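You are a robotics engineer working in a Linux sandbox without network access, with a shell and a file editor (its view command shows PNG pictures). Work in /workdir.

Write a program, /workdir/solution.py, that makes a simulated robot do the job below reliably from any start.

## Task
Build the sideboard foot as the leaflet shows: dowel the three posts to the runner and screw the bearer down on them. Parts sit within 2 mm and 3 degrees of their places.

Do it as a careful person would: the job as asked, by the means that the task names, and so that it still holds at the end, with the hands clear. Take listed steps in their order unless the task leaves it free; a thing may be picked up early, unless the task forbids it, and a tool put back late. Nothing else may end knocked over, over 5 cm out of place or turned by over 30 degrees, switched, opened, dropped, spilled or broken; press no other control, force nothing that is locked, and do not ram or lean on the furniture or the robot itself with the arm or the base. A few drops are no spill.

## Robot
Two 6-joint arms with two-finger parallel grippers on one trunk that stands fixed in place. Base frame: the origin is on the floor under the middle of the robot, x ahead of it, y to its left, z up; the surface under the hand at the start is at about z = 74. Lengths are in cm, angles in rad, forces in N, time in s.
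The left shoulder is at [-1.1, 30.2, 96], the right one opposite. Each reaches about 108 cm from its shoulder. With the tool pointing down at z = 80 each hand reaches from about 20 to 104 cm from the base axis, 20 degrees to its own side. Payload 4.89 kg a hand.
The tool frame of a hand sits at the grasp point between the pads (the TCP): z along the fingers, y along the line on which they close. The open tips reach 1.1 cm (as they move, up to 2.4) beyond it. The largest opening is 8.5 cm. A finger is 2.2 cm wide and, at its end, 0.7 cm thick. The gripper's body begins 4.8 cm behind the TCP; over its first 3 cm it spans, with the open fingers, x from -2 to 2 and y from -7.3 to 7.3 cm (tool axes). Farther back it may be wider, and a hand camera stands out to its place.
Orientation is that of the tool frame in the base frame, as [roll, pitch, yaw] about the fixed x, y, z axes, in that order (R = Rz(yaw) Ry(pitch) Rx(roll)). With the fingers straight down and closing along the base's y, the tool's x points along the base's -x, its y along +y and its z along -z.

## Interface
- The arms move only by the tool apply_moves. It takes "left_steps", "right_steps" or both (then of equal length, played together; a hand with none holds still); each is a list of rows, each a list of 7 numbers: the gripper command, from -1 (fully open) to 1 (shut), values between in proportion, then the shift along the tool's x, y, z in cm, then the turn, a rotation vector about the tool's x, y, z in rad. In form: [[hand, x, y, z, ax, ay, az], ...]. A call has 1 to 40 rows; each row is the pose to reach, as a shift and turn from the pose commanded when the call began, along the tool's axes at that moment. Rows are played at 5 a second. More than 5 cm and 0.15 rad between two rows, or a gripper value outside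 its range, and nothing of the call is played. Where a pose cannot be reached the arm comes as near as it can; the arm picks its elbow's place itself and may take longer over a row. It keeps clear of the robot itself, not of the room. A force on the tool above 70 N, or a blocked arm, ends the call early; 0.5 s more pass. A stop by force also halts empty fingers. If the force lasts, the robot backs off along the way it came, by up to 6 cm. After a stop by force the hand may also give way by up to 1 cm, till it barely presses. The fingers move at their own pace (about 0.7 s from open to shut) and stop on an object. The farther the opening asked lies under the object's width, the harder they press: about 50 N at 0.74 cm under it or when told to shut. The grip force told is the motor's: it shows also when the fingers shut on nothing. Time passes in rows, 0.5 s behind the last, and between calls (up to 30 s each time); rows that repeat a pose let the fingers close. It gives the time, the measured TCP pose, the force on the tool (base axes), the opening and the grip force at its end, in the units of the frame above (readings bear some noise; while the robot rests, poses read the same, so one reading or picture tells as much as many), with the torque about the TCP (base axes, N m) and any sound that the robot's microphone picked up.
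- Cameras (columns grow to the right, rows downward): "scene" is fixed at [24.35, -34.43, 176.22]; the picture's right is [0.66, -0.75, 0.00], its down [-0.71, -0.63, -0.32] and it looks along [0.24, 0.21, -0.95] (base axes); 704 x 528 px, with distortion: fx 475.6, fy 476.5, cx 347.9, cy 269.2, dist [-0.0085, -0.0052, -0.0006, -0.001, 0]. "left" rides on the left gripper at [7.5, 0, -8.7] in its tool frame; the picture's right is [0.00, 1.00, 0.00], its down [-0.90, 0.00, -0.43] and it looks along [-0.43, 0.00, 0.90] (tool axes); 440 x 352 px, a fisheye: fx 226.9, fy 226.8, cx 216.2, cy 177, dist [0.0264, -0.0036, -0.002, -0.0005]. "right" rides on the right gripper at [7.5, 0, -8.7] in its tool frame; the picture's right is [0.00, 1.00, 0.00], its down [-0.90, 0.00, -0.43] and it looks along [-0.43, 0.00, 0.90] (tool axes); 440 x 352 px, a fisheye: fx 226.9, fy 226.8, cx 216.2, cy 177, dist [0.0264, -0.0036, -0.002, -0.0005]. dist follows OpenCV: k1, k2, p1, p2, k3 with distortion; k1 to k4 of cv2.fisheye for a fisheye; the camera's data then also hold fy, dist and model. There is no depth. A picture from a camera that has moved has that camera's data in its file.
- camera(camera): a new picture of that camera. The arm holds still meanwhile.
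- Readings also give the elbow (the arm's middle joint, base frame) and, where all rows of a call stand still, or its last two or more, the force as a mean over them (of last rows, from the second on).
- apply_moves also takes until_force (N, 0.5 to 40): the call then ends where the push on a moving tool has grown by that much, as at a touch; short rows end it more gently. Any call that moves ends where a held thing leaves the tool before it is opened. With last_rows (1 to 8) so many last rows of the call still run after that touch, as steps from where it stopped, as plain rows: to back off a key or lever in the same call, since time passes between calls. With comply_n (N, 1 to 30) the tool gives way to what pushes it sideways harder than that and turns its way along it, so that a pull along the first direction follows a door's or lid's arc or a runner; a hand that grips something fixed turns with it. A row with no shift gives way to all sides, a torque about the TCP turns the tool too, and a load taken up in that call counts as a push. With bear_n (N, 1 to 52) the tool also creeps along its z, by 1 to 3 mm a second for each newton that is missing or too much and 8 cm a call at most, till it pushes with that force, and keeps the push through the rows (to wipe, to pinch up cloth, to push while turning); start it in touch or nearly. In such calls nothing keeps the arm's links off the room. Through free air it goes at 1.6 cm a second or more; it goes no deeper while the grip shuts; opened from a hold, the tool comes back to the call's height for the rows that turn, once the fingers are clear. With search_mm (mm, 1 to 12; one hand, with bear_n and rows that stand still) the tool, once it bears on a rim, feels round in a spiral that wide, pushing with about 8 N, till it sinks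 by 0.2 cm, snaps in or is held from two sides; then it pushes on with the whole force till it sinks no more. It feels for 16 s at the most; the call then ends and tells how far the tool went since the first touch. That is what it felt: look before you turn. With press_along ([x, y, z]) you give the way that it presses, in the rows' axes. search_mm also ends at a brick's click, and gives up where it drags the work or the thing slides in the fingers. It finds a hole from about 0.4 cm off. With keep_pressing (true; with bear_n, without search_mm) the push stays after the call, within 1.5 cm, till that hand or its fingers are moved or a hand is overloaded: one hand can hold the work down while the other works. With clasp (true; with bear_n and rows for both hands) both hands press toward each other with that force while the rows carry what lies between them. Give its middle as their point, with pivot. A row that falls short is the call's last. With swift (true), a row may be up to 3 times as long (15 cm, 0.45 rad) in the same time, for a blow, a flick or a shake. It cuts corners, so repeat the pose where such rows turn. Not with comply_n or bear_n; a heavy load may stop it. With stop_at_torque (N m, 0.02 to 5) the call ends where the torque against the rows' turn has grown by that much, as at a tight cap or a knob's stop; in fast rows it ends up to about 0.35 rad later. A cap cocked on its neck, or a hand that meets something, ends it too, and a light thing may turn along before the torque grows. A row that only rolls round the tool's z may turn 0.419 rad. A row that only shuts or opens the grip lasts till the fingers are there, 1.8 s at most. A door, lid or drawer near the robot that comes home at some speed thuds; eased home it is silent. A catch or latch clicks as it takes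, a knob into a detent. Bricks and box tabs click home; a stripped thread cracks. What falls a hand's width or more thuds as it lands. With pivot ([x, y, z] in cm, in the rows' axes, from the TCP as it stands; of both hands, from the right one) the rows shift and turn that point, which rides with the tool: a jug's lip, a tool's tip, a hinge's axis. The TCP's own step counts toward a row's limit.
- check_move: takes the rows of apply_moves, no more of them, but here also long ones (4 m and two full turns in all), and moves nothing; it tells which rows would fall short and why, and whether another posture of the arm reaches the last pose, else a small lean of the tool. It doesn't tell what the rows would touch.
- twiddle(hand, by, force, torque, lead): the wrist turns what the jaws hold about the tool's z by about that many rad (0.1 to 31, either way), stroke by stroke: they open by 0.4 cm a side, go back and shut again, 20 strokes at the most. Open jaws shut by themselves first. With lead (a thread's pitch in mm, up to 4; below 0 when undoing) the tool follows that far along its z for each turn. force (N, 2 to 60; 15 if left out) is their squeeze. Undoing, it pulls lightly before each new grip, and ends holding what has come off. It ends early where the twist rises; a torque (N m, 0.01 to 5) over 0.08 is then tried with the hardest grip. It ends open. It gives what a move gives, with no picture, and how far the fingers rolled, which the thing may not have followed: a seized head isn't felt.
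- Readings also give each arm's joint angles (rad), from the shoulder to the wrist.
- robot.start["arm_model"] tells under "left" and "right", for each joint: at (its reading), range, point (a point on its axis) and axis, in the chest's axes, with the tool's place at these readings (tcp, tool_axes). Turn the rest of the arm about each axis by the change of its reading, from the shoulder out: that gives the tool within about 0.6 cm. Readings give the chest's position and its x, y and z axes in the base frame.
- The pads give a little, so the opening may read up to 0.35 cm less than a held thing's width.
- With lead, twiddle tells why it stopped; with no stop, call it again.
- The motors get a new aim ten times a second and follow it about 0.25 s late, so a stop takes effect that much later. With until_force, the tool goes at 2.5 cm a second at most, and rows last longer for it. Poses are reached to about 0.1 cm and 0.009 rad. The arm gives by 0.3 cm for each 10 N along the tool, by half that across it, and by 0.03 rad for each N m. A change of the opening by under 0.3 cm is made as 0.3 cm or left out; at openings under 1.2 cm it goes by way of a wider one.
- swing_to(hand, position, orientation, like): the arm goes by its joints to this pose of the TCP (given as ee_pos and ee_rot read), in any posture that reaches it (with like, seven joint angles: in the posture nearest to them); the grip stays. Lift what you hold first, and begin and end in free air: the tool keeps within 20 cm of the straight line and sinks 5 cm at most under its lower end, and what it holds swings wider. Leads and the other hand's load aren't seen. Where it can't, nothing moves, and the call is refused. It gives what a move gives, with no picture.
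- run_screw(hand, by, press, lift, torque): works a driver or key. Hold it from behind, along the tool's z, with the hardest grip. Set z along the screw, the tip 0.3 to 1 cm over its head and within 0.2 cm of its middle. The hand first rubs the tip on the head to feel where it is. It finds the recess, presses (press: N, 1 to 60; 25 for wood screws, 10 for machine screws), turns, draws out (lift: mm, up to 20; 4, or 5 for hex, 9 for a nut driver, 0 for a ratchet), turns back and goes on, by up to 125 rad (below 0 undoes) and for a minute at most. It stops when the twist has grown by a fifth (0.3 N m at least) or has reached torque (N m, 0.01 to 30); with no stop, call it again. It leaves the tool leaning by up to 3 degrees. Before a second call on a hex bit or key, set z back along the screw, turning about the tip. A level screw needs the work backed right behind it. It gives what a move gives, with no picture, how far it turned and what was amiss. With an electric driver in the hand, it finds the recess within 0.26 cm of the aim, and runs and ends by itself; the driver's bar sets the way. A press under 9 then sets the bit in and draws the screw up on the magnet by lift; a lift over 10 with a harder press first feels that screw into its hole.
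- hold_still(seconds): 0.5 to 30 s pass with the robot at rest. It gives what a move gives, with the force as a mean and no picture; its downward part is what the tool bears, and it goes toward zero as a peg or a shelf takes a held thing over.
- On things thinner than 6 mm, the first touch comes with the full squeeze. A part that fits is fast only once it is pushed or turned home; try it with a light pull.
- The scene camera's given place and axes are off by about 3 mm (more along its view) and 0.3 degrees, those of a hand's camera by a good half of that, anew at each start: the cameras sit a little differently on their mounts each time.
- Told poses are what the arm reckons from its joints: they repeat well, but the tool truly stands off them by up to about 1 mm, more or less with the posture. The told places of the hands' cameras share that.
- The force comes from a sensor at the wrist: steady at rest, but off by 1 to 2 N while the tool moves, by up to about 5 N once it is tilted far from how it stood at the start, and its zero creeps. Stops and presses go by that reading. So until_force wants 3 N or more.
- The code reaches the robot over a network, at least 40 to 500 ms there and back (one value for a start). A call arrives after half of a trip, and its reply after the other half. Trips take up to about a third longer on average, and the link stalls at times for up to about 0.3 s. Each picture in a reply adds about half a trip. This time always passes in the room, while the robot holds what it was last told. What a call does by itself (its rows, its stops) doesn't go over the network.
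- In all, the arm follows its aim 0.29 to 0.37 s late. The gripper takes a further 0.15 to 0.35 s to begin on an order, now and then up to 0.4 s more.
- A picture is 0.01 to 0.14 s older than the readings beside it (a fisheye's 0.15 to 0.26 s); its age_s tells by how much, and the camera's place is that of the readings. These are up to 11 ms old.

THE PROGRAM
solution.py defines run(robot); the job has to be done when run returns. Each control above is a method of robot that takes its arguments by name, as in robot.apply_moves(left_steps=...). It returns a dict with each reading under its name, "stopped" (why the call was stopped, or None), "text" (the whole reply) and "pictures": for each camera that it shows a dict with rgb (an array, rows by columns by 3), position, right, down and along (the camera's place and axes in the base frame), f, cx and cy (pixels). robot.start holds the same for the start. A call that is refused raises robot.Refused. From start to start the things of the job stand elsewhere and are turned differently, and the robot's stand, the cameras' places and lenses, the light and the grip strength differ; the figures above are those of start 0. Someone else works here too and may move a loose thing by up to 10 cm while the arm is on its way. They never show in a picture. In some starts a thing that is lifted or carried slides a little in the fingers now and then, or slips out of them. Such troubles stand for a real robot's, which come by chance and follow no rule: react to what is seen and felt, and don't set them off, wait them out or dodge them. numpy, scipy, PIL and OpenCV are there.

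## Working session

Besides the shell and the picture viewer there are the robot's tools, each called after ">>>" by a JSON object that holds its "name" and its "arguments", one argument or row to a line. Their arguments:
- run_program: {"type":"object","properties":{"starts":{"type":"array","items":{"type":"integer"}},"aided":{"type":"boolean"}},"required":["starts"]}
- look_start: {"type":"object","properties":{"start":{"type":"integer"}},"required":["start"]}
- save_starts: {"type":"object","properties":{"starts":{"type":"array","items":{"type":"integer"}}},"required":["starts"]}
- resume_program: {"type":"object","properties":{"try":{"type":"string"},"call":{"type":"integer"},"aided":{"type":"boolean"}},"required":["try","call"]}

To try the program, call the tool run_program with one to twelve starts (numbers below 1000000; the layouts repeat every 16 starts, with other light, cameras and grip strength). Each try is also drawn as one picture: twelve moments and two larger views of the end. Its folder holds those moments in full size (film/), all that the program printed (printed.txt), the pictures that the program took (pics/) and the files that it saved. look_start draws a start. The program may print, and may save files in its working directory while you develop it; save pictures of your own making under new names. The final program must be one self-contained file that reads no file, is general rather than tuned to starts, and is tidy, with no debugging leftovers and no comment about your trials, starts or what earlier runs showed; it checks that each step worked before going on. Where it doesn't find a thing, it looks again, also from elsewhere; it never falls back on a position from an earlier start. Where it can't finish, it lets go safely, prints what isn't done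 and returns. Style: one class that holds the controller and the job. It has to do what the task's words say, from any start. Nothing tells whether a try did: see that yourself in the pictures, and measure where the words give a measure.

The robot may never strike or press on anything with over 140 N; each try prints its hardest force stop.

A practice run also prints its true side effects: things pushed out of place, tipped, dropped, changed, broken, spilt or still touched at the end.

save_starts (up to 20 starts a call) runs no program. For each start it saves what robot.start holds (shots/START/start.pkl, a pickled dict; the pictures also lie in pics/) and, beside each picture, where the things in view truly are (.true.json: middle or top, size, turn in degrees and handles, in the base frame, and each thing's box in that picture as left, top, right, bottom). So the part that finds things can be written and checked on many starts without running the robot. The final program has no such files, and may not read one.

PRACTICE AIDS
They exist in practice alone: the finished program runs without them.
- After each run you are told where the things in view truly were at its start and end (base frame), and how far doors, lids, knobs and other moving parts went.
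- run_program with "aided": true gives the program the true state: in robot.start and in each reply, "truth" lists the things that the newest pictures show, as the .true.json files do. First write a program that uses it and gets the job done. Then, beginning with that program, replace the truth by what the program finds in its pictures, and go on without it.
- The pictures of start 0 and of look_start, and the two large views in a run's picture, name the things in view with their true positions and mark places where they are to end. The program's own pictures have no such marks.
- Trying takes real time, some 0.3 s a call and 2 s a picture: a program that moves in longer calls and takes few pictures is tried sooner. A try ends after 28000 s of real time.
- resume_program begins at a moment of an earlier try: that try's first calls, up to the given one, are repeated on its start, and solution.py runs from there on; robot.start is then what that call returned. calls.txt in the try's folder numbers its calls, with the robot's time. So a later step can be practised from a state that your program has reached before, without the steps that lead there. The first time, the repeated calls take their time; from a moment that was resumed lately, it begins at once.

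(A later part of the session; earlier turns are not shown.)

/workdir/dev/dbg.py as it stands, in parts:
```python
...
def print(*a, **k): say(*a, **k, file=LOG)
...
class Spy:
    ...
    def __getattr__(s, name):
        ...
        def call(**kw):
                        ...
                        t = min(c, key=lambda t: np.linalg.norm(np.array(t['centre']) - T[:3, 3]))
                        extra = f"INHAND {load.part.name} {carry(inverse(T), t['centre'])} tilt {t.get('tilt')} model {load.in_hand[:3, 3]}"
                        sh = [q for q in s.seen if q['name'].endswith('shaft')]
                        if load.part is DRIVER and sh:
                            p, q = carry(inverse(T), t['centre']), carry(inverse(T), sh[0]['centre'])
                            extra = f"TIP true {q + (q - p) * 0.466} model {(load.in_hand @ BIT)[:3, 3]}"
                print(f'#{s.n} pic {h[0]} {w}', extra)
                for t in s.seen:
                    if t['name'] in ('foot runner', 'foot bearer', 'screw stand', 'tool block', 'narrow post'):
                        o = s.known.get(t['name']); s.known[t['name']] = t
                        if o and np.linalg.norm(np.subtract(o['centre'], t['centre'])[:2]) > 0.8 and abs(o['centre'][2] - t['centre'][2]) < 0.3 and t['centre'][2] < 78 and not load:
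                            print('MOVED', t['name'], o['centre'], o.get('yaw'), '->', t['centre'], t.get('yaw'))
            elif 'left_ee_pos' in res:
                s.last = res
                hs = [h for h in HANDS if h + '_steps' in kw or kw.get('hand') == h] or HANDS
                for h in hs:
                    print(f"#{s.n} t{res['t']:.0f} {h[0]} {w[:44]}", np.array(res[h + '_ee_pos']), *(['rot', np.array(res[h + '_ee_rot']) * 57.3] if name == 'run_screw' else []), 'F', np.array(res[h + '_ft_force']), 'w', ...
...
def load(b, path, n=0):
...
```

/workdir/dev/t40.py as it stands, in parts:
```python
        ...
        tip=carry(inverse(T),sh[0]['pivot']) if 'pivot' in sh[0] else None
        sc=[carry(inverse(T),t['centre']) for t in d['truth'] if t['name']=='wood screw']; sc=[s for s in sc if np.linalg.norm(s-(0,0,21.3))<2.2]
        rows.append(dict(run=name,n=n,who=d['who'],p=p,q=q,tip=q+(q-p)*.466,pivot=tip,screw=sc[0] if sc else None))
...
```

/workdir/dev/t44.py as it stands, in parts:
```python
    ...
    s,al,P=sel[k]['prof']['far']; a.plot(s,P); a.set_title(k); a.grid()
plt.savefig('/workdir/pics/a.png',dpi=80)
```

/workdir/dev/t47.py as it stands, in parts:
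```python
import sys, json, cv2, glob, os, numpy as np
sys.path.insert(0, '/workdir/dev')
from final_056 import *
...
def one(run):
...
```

```bash
cd /workdir && python3 - <<'E'
import sys,pickle,numpy as np,cv2
sys.path.insert(0,'/workdir/dev')
from final_056 import *
tiles=[]
for n in (350,354,357,361,364,368,371,375,378,382,385):
    d=pickle.load(open(f'runs/058_start193/v{n}.pkl','rb'))
    im=d['rgb'][70:170,166:266]
    t=cv2.resize(im,None,fx=4,fy=4,interpolation=cv2.INTER_CUBIC).copy(); cv2.putText(t,str(n),(5,20),0,0.7,(255,255,0),2); tiles.append(t)
    print(n,[(t['name'],t['centre'],t.get('tilt'),t.get('yaw')) for t in d['truth'] if t['name'] in ('wood screw','foot bearer','foot runner') and t['centre'][2]>75 and t['centre'][1]>-12])
tiles.append(np.zeros_like(tiles[0]))
cv2.imwrite('pics/a.png',np.vstack([np.hstack(tiles[i:i+4]) for i in (0,4,8)])[...,::-1])
E
python3 - <<'E'
import sys; sys.path.insert(0,'/workdir/dev'); import os; os.chdir('/workdir')
import t47
for r in ('058_start193','058_start176','058_start190','058_start179'):
    try: print(t47.one(r))
    except Exception as e: print(r,e)
E
```

```text
350 [('foot runner', [52.6, -7.7, 75.3], 180, -74.0), ('foot bearer', [52.4, -7.8, 83.5], 180, -73.0), ('wood screw', [52.7, 4.2, 91.6], 0, 13.0)]
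354 [('foot runner', [52.6, -7.7, 75.3], 180, -74.0), ('foot bearer', [52.4, -7.8, 83.5], 180, -73.0), ('wood screw', [48.6, 4.0, 84.8], 4, -176.0)]
357 [('foot runner', [52.6, -7.7, 75.3], 180, -74.0), ('foot bearer', [52.4, -7.8, 83.5], 180, -73.0), ('wood screw', [48.6, 4.0, 84.8], 4, -178.0)]
361 [('foot runner', [52.6, -7.7, 75.3], 180, -74.0), ('foot bearer', [52.4, -7.8, 83.5], 180, -72.0), ('wood screw', [48.5, 4.0, 84.8], 5, 72.0)]
364 [('foot runner', [52.6, -7.7, 75.3], 180, -74.0), ('foot bearer', [52.4, -7.8, 83.5], 180, -72.0), ('wood screw', [48.5, 4.0, 84.8], 4, 72.0)]
368 [('foot runner', [52.6, -7.7, 75.3], 180, -74.0), ('foot bearer', [52.5, -7.8, 83.5], 180, -73.0), ('wood screw', [48.7, 4.1, 84.8], 5, -100.0)]
371 [('foot runner', [52.6, -7.7, 75.3], 180, -74.0), ('foot bearer', [52.5, -7.8, 83.5], 180, -73.0), ('wood screw', [48.7, 4.1, 84.8], 4, -97.0)]
375 [('foot runner', [52.6, -7.7, 75.3], 180, -74.0), ('foot bearer', [52.5, -7.8, 83.5], 180, -73.0), ('wood screw', [48.5, 5.8, 84.7], 87, 24.0)]
378 [('foot runner', [52.6, -7.7, 75.3], 180, -74.0), ('foot bearer', [52.5, -7.8, 83.5], 180, -73.0), ('wood screw', [48.5, 5.8, 84.7], 87, 24.0)]
382 [('foot runner', [52.5, -7.8, 75.3], 180, -75.0), ('foot bearer', [52.3, -7.8, 83.5], 180, -74.0), ('wood screw', [48.3, 6.1, 84.6], 90, 2.0)]
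385 [('foot runner', [51.5, -4.6, 79.2], 167, -99.0), ('foot bearer', [51.1, -6.4, 87.3], 167, -98.0), ('wood screw', [52.9, 6.3, 91.9], 67, 0.0)]
058_start193 q0.96 [41s] 372: L-0.28 R+0.02 [32s] 386: L-0.30 R+0.04 [35s] 396: L-0.31 R+0.03 [71s] [71s] [88s] [73s] [26s] [29s] [30s]
058_start176 q0.72 [41s] 330: L+0.10 R+0.15 [71s] [33s] 387: L+0.21 R+0.00 [34s] 396: L+0.22 R-0.00 [28s] 408: L+0.10 R+0.01 [36s] 421: L+0.13 R+0.00 [30s] 470: L+0.10 R+0.02
058_start190 q0.60 [43s] 345: L+0.06 R+0.10 [33s] 357: L+0.11 R+0.03 [46s] 367: L+0.12 R+0.05 [33s] 379: L+0.20 R+0.03 [45s] 389: L+0.16 R+0.03 [30s] 434: L-0.81 R-0.15
058_start179 q0.58 [30s] 332: L-0.15 R+0.18 [34s] 345: L-0.08 R+0.02 [45s] 354: L-0.07 R-0.00 [36s] [44s] [36s] 416: L-0.23 R-0.05
```

View /workdir/pics/a.png

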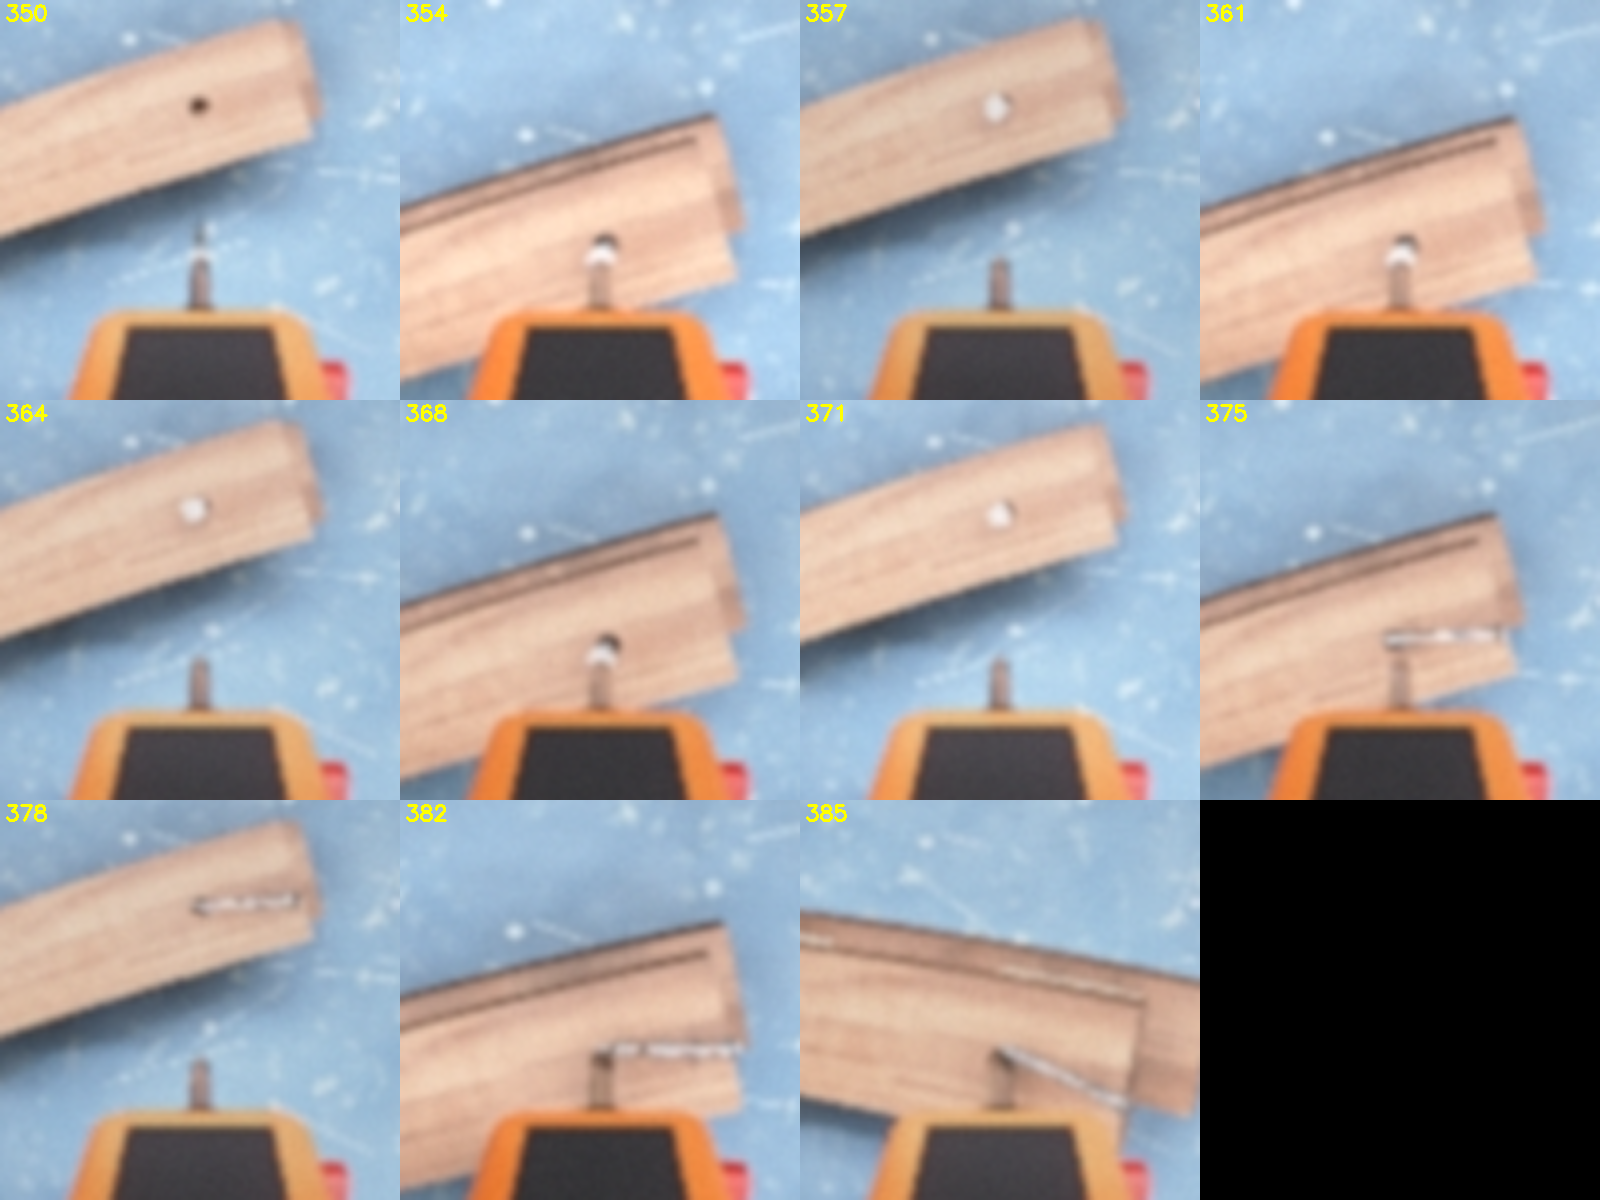

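```bash
cd /workdir; ls; ls dev | head -150; cmp solution.py dev/final_056.py && echo same; wc -l dev/a_vision.py dev/b_job.py dev/b_job_056.py
```

```text
dev
pics
runs
shots
solution.py
start0
a_vision.py
a_vision_032.py
a_vision_036.py
a_vision_037.py
a_vision_037pre.py
b_job.py
b_job_032.py
b_job_036.py
b_job_037.py
b_job_037pre.py
b_job_048.py
b_job_056.py
b_job_old.py
cal.pkl
cam0.py
dbg.py
drv.pkl
drv2.pkl
drv3.pkl
drv4.pkl
drv5.pkl
e1.py
e10.py
e11.py
e12.py
e13.py
e14.py
e15.py
e16.py
e17.py
e18.py
e19.py
e2.py
e20.py
e21.py
e22.py
e3.py
e4.py
e5.py
e6.py
e7.py
e8.py
e9.py
final_037.py
final_048.py
final_056.py
m1.py
mk.sh
mont.py
show.py
sum.sh
t1.py
t10.py
t11.py
t12.py
t13.py
t14.py
t15.py
t16.py
t17.py
t18.py
t19.py
t2.py
t20.py
t21.py
t22.py
t23.py
t24.py
t25.py
t26.py
t27.py
t28.py
t29.py
t3.py
t30.py
t31.py
t32.py
t33.py
t34.py
t35.py
t36.py
t37.py
t38.py
t39.py
t4.py
t40.py
t41.py
t42.py
t43.py
t44.py
t45.py
t46.py
t47.py
t48.py
t49.py
t5.py
t6.py
t7.py
t8.py
t9.py
tlib.py
x1.py
x2.py
x3.py
xlib.py
xlib2.py
same
   571 dev/a_vision.py
  1160 dev/b_job.py
  1133 dev/b_job_056.py
  2864 total
```

```bash
cd /workdir; sed -n 1,420p dev/b_job.py
```

```text
# ---------------------------------------------------------------------------------------- the job

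HANDS = ('left', 'right')
OTHER = {'left': 'right', 'right': 'left'}
OPEN = 8.5
FLIP = np.diag([-1.0, 1.0, -1.0, 1.0])
QUARTERS = (0, np.pi / 2, np.pi, -np.pi / 2)
SURVEY = (((54, 2, 108), (40, -40, 106)), ((68, 20, 108), (64, -36, 108)), ((40, 26, 106), (40, -12, 106)))
PARKING = {'left': (48, 42, 106), 'right': (52, -52, 110)}
MEETING = pose((37, 6, 90)) @ FLIP @ pose(turn=(np.pi / 4, 0, 0))   # the left hand's pose for handing over
SLOTS = tuple(product((-4.5, -1.5, 1.5, 4.5), (-1.5, 1.5)))
STATIONS = (('left', WIDE, -12.5, (-14.1, -10.9)), ('middle', NARROW, 0.0, (0.0,)), ('right', WIDE, 12.5, (10.9, 14.1)))
RUNNER_TOP = BENCH + 2.6
DOWEL_TOP = RUNNER_TOP + 1.4
POST_TOP = RUNNER_TOP + 6.0
BEARER_TOP = POST_TOP + 1.8
SCREW_HEAD = BENCH + 4.75
SCREW_HANG = 4.1                         # how far a screw hangs down from the bit
DRIVER_TOP = BENCH + 22.45
BLOCK_TOP = BENCH + 7.0
BIT = pose((0, 0, -16.62))               # the tip of the bit in the driver's frame
PANEL, TILT_PER_CM = 6.36, 0.048         # the driver's dark panel: its length, and the tilt that seems to add 1 cm
NUDGES = (0.0, 0.25, -0.25, 0.5, -0.5)   # offsets of the bit for one attempt after another
HOME = 0.24                              # how near to its height a pressed part has to come
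SAG = 3.0                                # how far a load may slide down in the fingers
TIPPING = 0.96                           # the hand's lean as it grips a post to tip it
SIDE_PITCHES = np.radians([38, 44, 50])  # the hand's slopes for reaching under the bearer


class Trouble(Exception):
    """A step cannot be finished."""


class Astray(Exception):
    """The thing that is named has left the fingers, or cannot be seen or gripped where it should be."""


def pointing_down(point, yaw=0.0):
    """The tool pose with the fingers straight down; at yaw 0 the camera is on the robot's side."""
    return upright(*point, yaw) @ FLIP


def heading(tool):
    return np.arctan2(-tool[0, 1], tool[1, 1])


def raised(frame, height):
    return pose((0, 0, height)) @ frame


def at_height(frame, z):
    return raised(frame, z - frame[2, 3])


def between(start, goal, stride):
    """Poses along the straight way from start to goal, close enough for rows."""
    shift, turn = goal[:3, 3] - start[:3, 3], turn_of(inverse(start) @ goal)
    count = int(max(1, np.ceil(np.linalg.norm(shift) / stride), np.ceil(np.linalg.norm(turn) / 0.13)))
    return [pose(share * shift) @ start @ pose(turn=share * turn) for share in np.arange(1, count + 1) / count]


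def lattice(low, high):
    """Points spread over a box."""
    return np.array(list(product(*[np.linspace(a, b, int((b - a) / 2) + 2) for a, b in zip(low, high)])))


def hand_points(width):
    """Points all over the gripper, its camera and the wrist, in the tool frame."""
    fingers = np.vstack([lattice(*box) for box in finger_boxes(width)])
    return np.vstack([fingers, fingers * (1, -1, 1), lattice((4, -2, -12), (9.5, 2, -8)),
                      lattice((-4, -4, -26), (4, 4, -9))])


def gap(points, things):
    """The least distance from the points to the things."""
    outside = [np.abs(carry(inverse(thing.frame), points)) - np.divide(thing.part.size, 2) for thing in things]
    return min((np.linalg.norm(np.maximum(each, 0), axis=-1).min() for each in outside), default=np.inf)


def laid_down(part, frame, spot):
    """The pose square on the bench at a spot with the same face up; a post that lies points along the spot's x."""
    there = inverse(spot) @ frame
    up = np.argmax(np.abs(there[2, :3]))
    ahead = 2 if up != 2 else np.argmax(np.abs(there[0, :2]))
    square = pose((0, 0, part.size[up] / 2))
    for row, axis in ((2, up), (0, ahead)):
        square[row, :3] = np.copysign(1, there[row, axis]) * np.eye(3)[axis]
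    square[1, :3] = np.cross(square[2, :3], square[0, :3])
    return spot @ square


class FootBuilder:
    """The controller of both arms and the job that they do."""

    def __init__(self, robot):
        self.robot = robot
        self.reading = robot.start
        self.aim = {hand: self.tool(hand) for hand in HANDS}
        self.opening = dict.fromkeys(HANDS, OPEN)
        self.mount = {hand: np.eye(4) for hand in HANDS}
        self.held = dict.fromkeys(HANDS)
        self.things, self.posts, self.dowel_slots, self.screw_slots = [], [], [], []
        self.runner = self.bearer = self.block = self.stand = self.driver = None
        self.clearance = self.panel_offset = None
        self.screw_on_bit = False

    # ------------------------------------------------------------------------------------ moving

    def tool(self, hand):
        return pose(self.reading[f'{hand}_ee_pos'],
                    Rotation.from_euler('xyz', self.reading[f'{hand}_ee_rot']).as_rotvec())

    def height(self, hand):
        return self.reading[f'{hand}_ee_pos'][2]

    def width(self, hand):
        return self.reading[f'{hand}_width']

    def push(self, hand):
        return self.reading[f'{hand}_ft_force'][2]

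    def rows(self, hand, way):
        grip = 1 - 2 * self.opening[hand] / OPEN
        steps = [inverse(self.aim[hand]) @ goal for goal in way]
        return [[grip, *step[:3, 3].tolist(), *turn_of(step).tolist()] for step in steps]

    def play(self, ways, **options):
        """Leads the hands through their lists of poses; True if they were stopped or fell short."""
        length, stopped = max(map(len, ways.values())), False
        for first in range(0, length, 22):
            stretch = {hand: [way[min(k, len(way) - 1)] for k in range(first, min(first + 22, length))]
                       for hand, way in ways.items()}
            self.reading = self.robot.apply_moves(**{f'{hand}_steps': self.rows(hand, way)
                                                     for hand, way in stretch.items()}, **options)
            for hand, way in stretch.items():
                went = np.linalg.norm(way[-1][:3, 3] - self.aim[hand][:3, 3]) > 1
                off = np.abs(way[-1][:3, 3] - self.tool(hand)[:3, 3]).max()
                askew = np.linalg.norm(turn_of(inverse(way[-1]) @ self.tool(hand)))
                stopped = stopped or bool(self.reading['stopped']) or \
                    ('out of reach' in self.reading['text'] and (off > 0.3 or askew > 0.02))
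                lagging = went and off > 0.13 and self.push(hand) < 5
                self.aim[hand] = self.tool(hand) if stopped or lagging else way[-1]
            self.check_loads()
            if stopped:
                break
        return stopped

    def check_loads(self):
        for hand, load in self.held.items():
            if load and self.width(hand) < load.width - 0.4:
                self.held[hand], load.frame = None, self.tool(hand) @ load.in_hand
                self.jaws(hand, OPEN)
                print(f'The {load.part.name} has slipped out of the fingers.')
                raise Astray(load)

    def way(self, hand, goals, stride=4.0, rest=0):
        poses = [self.aim[hand]]
        for goal in goals:
            poses += between(poses[-1], goal, stride)
        return poses[1:] + poses[-1:] * rest

    def move(self, hand, *goals, stride=4.0, rest=0, **options):
        return self.play({hand: self.way(hand, goals, stride, rest)}, **options)

    def lift(self, hand, height, stride=2.0, rest=0):
        self.move(hand, raised(self.aim[hand], height), stride=stride, rest=rest)

    def rise(self, hand, z):
        """Goes straight up to this height, also out of a hard push."""
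        for _ in range(3):
            if not self.move(hand, at_height(self.aim[hand], z), stride=2):
                break

    def lower(self, hand, z, force, stride=0.25):
        """Goes straight down to this height, or until the push has grown by this force; True at a touch."""
        return self.move(hand, at_height(self.aim[hand], z), stride=stride, until_force=force)

    def jaws(self, hand, opening):
        self.opening[hand] = opening
        self.play({hand: [self.aim[hand]] * 3})
        return self.width(hand)

    def settle(self, hand, goal, reach=0.0, span=0.0):
        """Brings the points at this reach along the tool, a span to either side, as near their goal as the arm can."""
        point, ends = (0, 0, reach), ((-span, 0, reach), (span, 0, reach))
        for allowed in np.linspace(0.045, 0.11, 14) if span else [0.055] * 4:
            shifts = carry(goal, ends) - carry(self.tool(hand), ends)
            turn = turn_of(goal @ inverse(self.tool(hand)))
            if np.abs(shifts[:, :2]).max() < allowed and np.abs(turn).max() < 0.009:
                break
            turned = pose(turn=turn * (np.abs(turn) > 0.005)) @ self.aim[hand]
            turned[:3, 3] += carry(self.aim[hand], point) - carry(turned, point) + shifts.mean(axis=0) * (0.8, 0.8, 0)
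            self.move(hand, turned, rest=1)

    def standing(self, *without):
        return [thing for thing in self.things if thing not in without and thing not in self.held.values()]

    def room(self, hand, tools, *without):
        """How near the hand and its load, which may sag, come to the things on the bench at these poses."""
        points = hand_points(self.opening[hand])
        load = self.held[hand]
        if load:
            size = np.array(load.part.size)
            body = carry(load.in_hand, lattice(-size / 2, size / 2))
            if load is self.driver:
                body = np.vstack([body, carry(load.in_hand, lattice((0, 0, -21), (0, 0, 0)))])
            points = np.vstack([points, body, body + (0, 0, SAG / 2), body + (0, 0, SAG)])
        return gap(np.vstack([carry(tool, points) for tool in tools]), self.standing(*without))

    def travel(self, hand, goal, rest=2):
        """Goes up, across at the lowest clear height, and down to the goal; True if it gets there."""
        start = self.aim[hand]
        middle = pointing_down((start[:3, 3] + goal[:3, 3]) / 2, (heading(start) + heading(goal)) / 2)
        for z in np.arange(max(start[2, 3], goal[2, 3]), 130, 1.5):
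            first, second, third = (at_height(each, z) for each in (start, middle, goal))
            if self.room(hand, between(first, second, 2) + between(second, third, 2)) > 1.5:
                break
        stops = [first] * bool(z > start[2, 3] + 0.1) + [second, third] + [goal] * bool(z > goal[2, 3] + 0.1)
        self.move(hand, *stops, rest=rest)
        return np.linalg.norm(self.tool(hand)[:3, 3] - goal[:3, 3]) < 1

    def park(self, hand):
        """Takes a hand out of the other one's way; with the driver it waits over the stand."""
        place = (*self.stand.frame[:2, 3], 114) if self.held[hand] else PARKING[hand]
        if np.linalg.norm(self.aim[hand][:3, 3] - place) > 1:
            self.travel(hand, pointing_down(place), rest=0)

    def reaches(self, hand, *goals):
        return 'fall short' not in self.robot.check_move(**{f'{hand}_steps': self.rows(hand, goals)})['text']

    def hand_for(self, point, hand):
        """Makes way for this hand to reach down to a point, or for the other one if it is too near the shoulder."""
        self.park(OTHER[hand])
        if self.reaches(hand, pointing_down([*point[:2], 106]), pointing_down(point - (0.3, 0, 0.3))):
            return hand
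        self.park(hand)
        return OTHER[hand]

    def grasp(self, hand, frame, turns, *without):
        """The tool pose at a frame, turned against it by one of these angles so that the hand has room."""
        yaws = sorted((wrap(yaw_of(frame) + turn) for turn in turns), key=abs)
        tools = [pointing_down(frame[:3, 3], yaw) for yaw in yaws if abs(yaw) < 2.2]
        return max(tools, key=lambda tool: min(2.0, self.room(hand, [tool, raised(tool, 7)], *without)))

    def close_on(self, hand, grasp, width):
        """Goes down to a grasp and shuts the fingers; backs off again unless they hold something this wide."""
        opening = self.opening[hand]
        if self.travel(hand, raised(grasp, 5.5), rest=1) and not self.lower(hand, grasp[2, 3], 8, 0.5):
            self.settle(hand, grasp, 1.0)
            if -0.35 < self.jaws(hand, 0) - width < 0.3:
                return True
            self.jaws(hand, opening)
        self.move(hand, raised(grasp, 7), stride=2)
        return False

    def hold(self, hand, thing, in_hand):
        thing.in_hand, thing.width, self.held[hand] = in_hand, self.width(hand), thing

    def let_go(self, hand, opening):
        thing, self.held[hand] = self.held[hand], None
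        self.jaws(hand, opening)
        return thing

    def press(self, hand, top, forces):
        """Presses what is under the shut fingers down to this height; tells how far over it they have stopped."""
        self.jaws(hand, 0)
        for force in forces:
            self.lower(hand, top + 2.0, 6, 0.3)
            for _ in range(6):
                if self.push(hand) > force - 4 or self.height(hand) < top + 1.9:
                    break
                self.lift(hand, -0.036 * (force - self.push(hand)), stride=0.4, rest=1)
            proud = self.height(hand) - 2.33 - top
            self.rise(hand, self.height(hand) + 3.7)
            if abs(proud) < 0.7 * HOME:
                break
        return proud

    # ------------------------------------------------------------------------------------ looking

    def look(self, hand):
        view = make_view(self.robot.camera(camera=hand)['pictures'][hand], self.width(hand), self.mount[hand])
        view.hand = hand
        return view

    def view_from(self, hand, goal):
        while self.room(hand, [goal]) < 1.5:
            goal = raised(goal, 1.5)
        self.travel(hand, goal)
        return self.look(hand)

    def loads(self, *without):
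        return [Thing(load.part, self.tool(hand) @ load.in_hand)
                for hand, load in self.held.items() if load and load not in without]

    def fit_thing(self, thing, views, **options):
        """Fits a known thing in views that other things may partly cover."""
        return fit(views, thing, others=self.standing(thing, *thing.riders) + self.loads(thing), **options)

    def search(self, views, parts, count, area):
        """The things of these kinds that the views show, best first."""
        found = []
        for part in parts:
            for start in candidates(views, part, BENCH + part.size[2], count, area):
                seen = fit(views, Thing(part, start), reaches=(5, 4, 2.5, 2))
                if seen.quality > 0.5 and len(seen.marks) >= 0.75 * len(part.marks) * (part.layer == 'solid'):
                    found.append(seen)
        return sorted(found, key=lambda seen: -seen.quality)

    def stands_free(self, part, frame, *without):
        inside = carry(frame, lattice(*np.outer((-0.4, 0.4), part.size)))
        return gap(inside, self.standing(*without)) > 0

    def adopt(self, found):
        """Takes the first of the found things that stands clear of the known ones, if there is one."""
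        for seen in found:
            if self.stands_free(seen.part, seen.frame):
                self.things.append(Thing(seen.part, seen.frame))
                return self.things[-1]
        return None

    def watch(self, thing, hand, viewpoint, good=0.7):
        """Measures a thing from a viewpoint that depends on its place, and follows it if it has been moved."""
        for _ in range(4):
            view = self.view_from(hand, viewpoint())
            seen = best(self.fit_thing(thing, [view], reaches=reaches) for reaches in (COARSE, FINE))
            if seen.quality < good:
                self.find_again(thing, hand)
                continue
            shift = np.linalg.norm(seen.frame[:2, 3] - thing.frame[:2, 3])
            thing.put(seen.frame)
            if shift < 0.7:
                return view
        raise Astray(thing)

    def look_around(self, hand, x, y):
        views = []
        for ahead, aside in ((4, -11), (14, 0), (4, 11), (-4, 0)):
            z = 118 if self.held[hand] is self.driver else 102
            views.append(self.view_from(hand, pointing_down((np.clip(x + ahead, 34, 68), y + aside, z))))
            views[-1].usable = mask_for(views[-1], self.loads())
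        return views

    def find_again(self, thing, hand):
        """Searches round the place where a thing was."""
        x, y = thing.frame[:2, 3]
        views = self.look_around(hand, x, y)
        reach = 16 + thing.part.size[0] / 2
        before, fits = thing.frame, []
        for start in candidates(views, thing.part, thing.top(), 6, (x - reach, x + reach, y - reach, y + reach)):
            thing.put(upright(*start[:3, 3], yaw_of(before) + wrap(yaw_of(start) - yaw_of(before), np.pi)))
            seen = self.fit_thing(thing, views, reaches=(6, 4, 2.5, 2))
            near = np.linalg.norm(seen.frame[:2, 3] - (x, y)) < 16
            if near and self.stands_free(thing.part, seen.frame, thing, *thing.riders):
                fits.append(seen)
        thing.put(best(fits).frame if fits else before)

    def hole_in(self, thing, x, view):
        """The middle of a hole in the top of a thing, and whether the view shows it open."""
        place = np.array([x, 0, thing.part.size[2] / 2 - COUNTERSINK * (thing is self.bearer)])
        pixel, darkness = find_mark(view, view.usable, thing.frame, place, thing.part.mark_radius, 0.6)
        expected = carry(thing.frame, place)
        if darkness and darkness > 0.33 * thing.part.mark_radius:
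            return cast(view, pixel, expected[2]), True
        return expected, False

    def measure_load(self, hand, slides=(0, 0.7, 1.4, 2.1, 2.8, 3.5, 4.2, 4.9, -0.7)):
        """Corrects the held part's pose for its sliding and tilting between the pads; False if it is not made out."""
        load, view, fits = self.held[hand], self.look(hand), []
        slack = (((0.1, 0.01, 0.5), (0, 0.05, 0)) @ np.abs(load.in_hand[:3, :3]).round()).ravel()
        for slide in slides:
            start = self.tool(hand) @ pose((0, 0, slide)) @ load.in_hand
            fits.append(fit([view], Thing(load.part, start), slack, reaches=(4, 4, 2.5, 2, 2)))
            if fits[-1].quality > 0.85:
                break
        if best(fits).quality < 0.4:
            return False
        load.in_hand = inverse(self.tool(hand)) @ best(fits).frame
        return True

    # ------------------------------------------------------------------------------------ finding

    def survey(self):
        """Looks over the bench, from new places and more widely each time, till all parts and tools are found."""
        def zone(right, left):
            return (*AREA[:2], max(AREA[2], right - widen), min(AREA[3], left + widen))

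        self.play({hand: self.way(hand, [at_height(self.aim[hand], 108)]) for hand in HANDS})
        for shift, widen in (((0, 0, 0), 0), ((5, -6, -2), 0), ((-4, 6, 2), 10), ((4, 4, 4), 100)):
            views = []
            for places in SURVEY:
                self.play({hand: self.way(hand, [pointing_down(np.add(place, shift))], rest=2)
                           for hand, place in zip(HANDS, places)})
                views += [self.look(hand) for hand in HANDS]
            boards = self.search(views, [RUNNER, BEARER], 4, zone(-40, 20))
            self.runner = self.runner or self.adopt(seen for seen in boards if seen.part is RUNNER)
            self.bearer = self.bearer or self.adopt(seen for seen in boards if seen.part is BEARER and self.runner)
            blocks = (fit_block(views, spot) for spot in driver_spots(views, 3))
            self.block = self.block or self.adopt(seen for seen in blocks if seen.quality > 0.45)
            stands = self.search(views, [STAND], 5, zone(-66, 0))
            self.stand = self.stand or self.adopt(seen for seen in stands if seen.quality > 0.6)
            posts = self.search(views, [WIDE, NARROW], 6, zone(-5, 40))
            self.posts += filter(None, [self.adopt(posts) for _ in range(3 - len(self.posts))])
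            if self.runner and self.bearer and self.block and self.stand and len(self.posts) == 3:
                self.driver = Thing(DRIVER, self.driver_seat())
                self.block.riders = [self.driver, Thing(HAND_DRIVER, self.block.spot(DRIVER_SEAT, 0, 87.3))]
                self.things += self.block.riders
                self.clearance = clutter_map(views, self.things)
                return views
        raise Trouble('not all parts and tools are found')

    def driver_seat(self):
        return self.block.spot(-DRIVER_SEAT, 0, DRIVER_TOP - DRIVER.size[2] / 2)

    def over_runner(self, x, z, turn=0.0):
        return pointing_down(self.runner.spot(x, 0, z)[:3, 3], yaw_of(self.runner.frame) + np.pi / 2 + turn)

    def overlook(self, thing):
```

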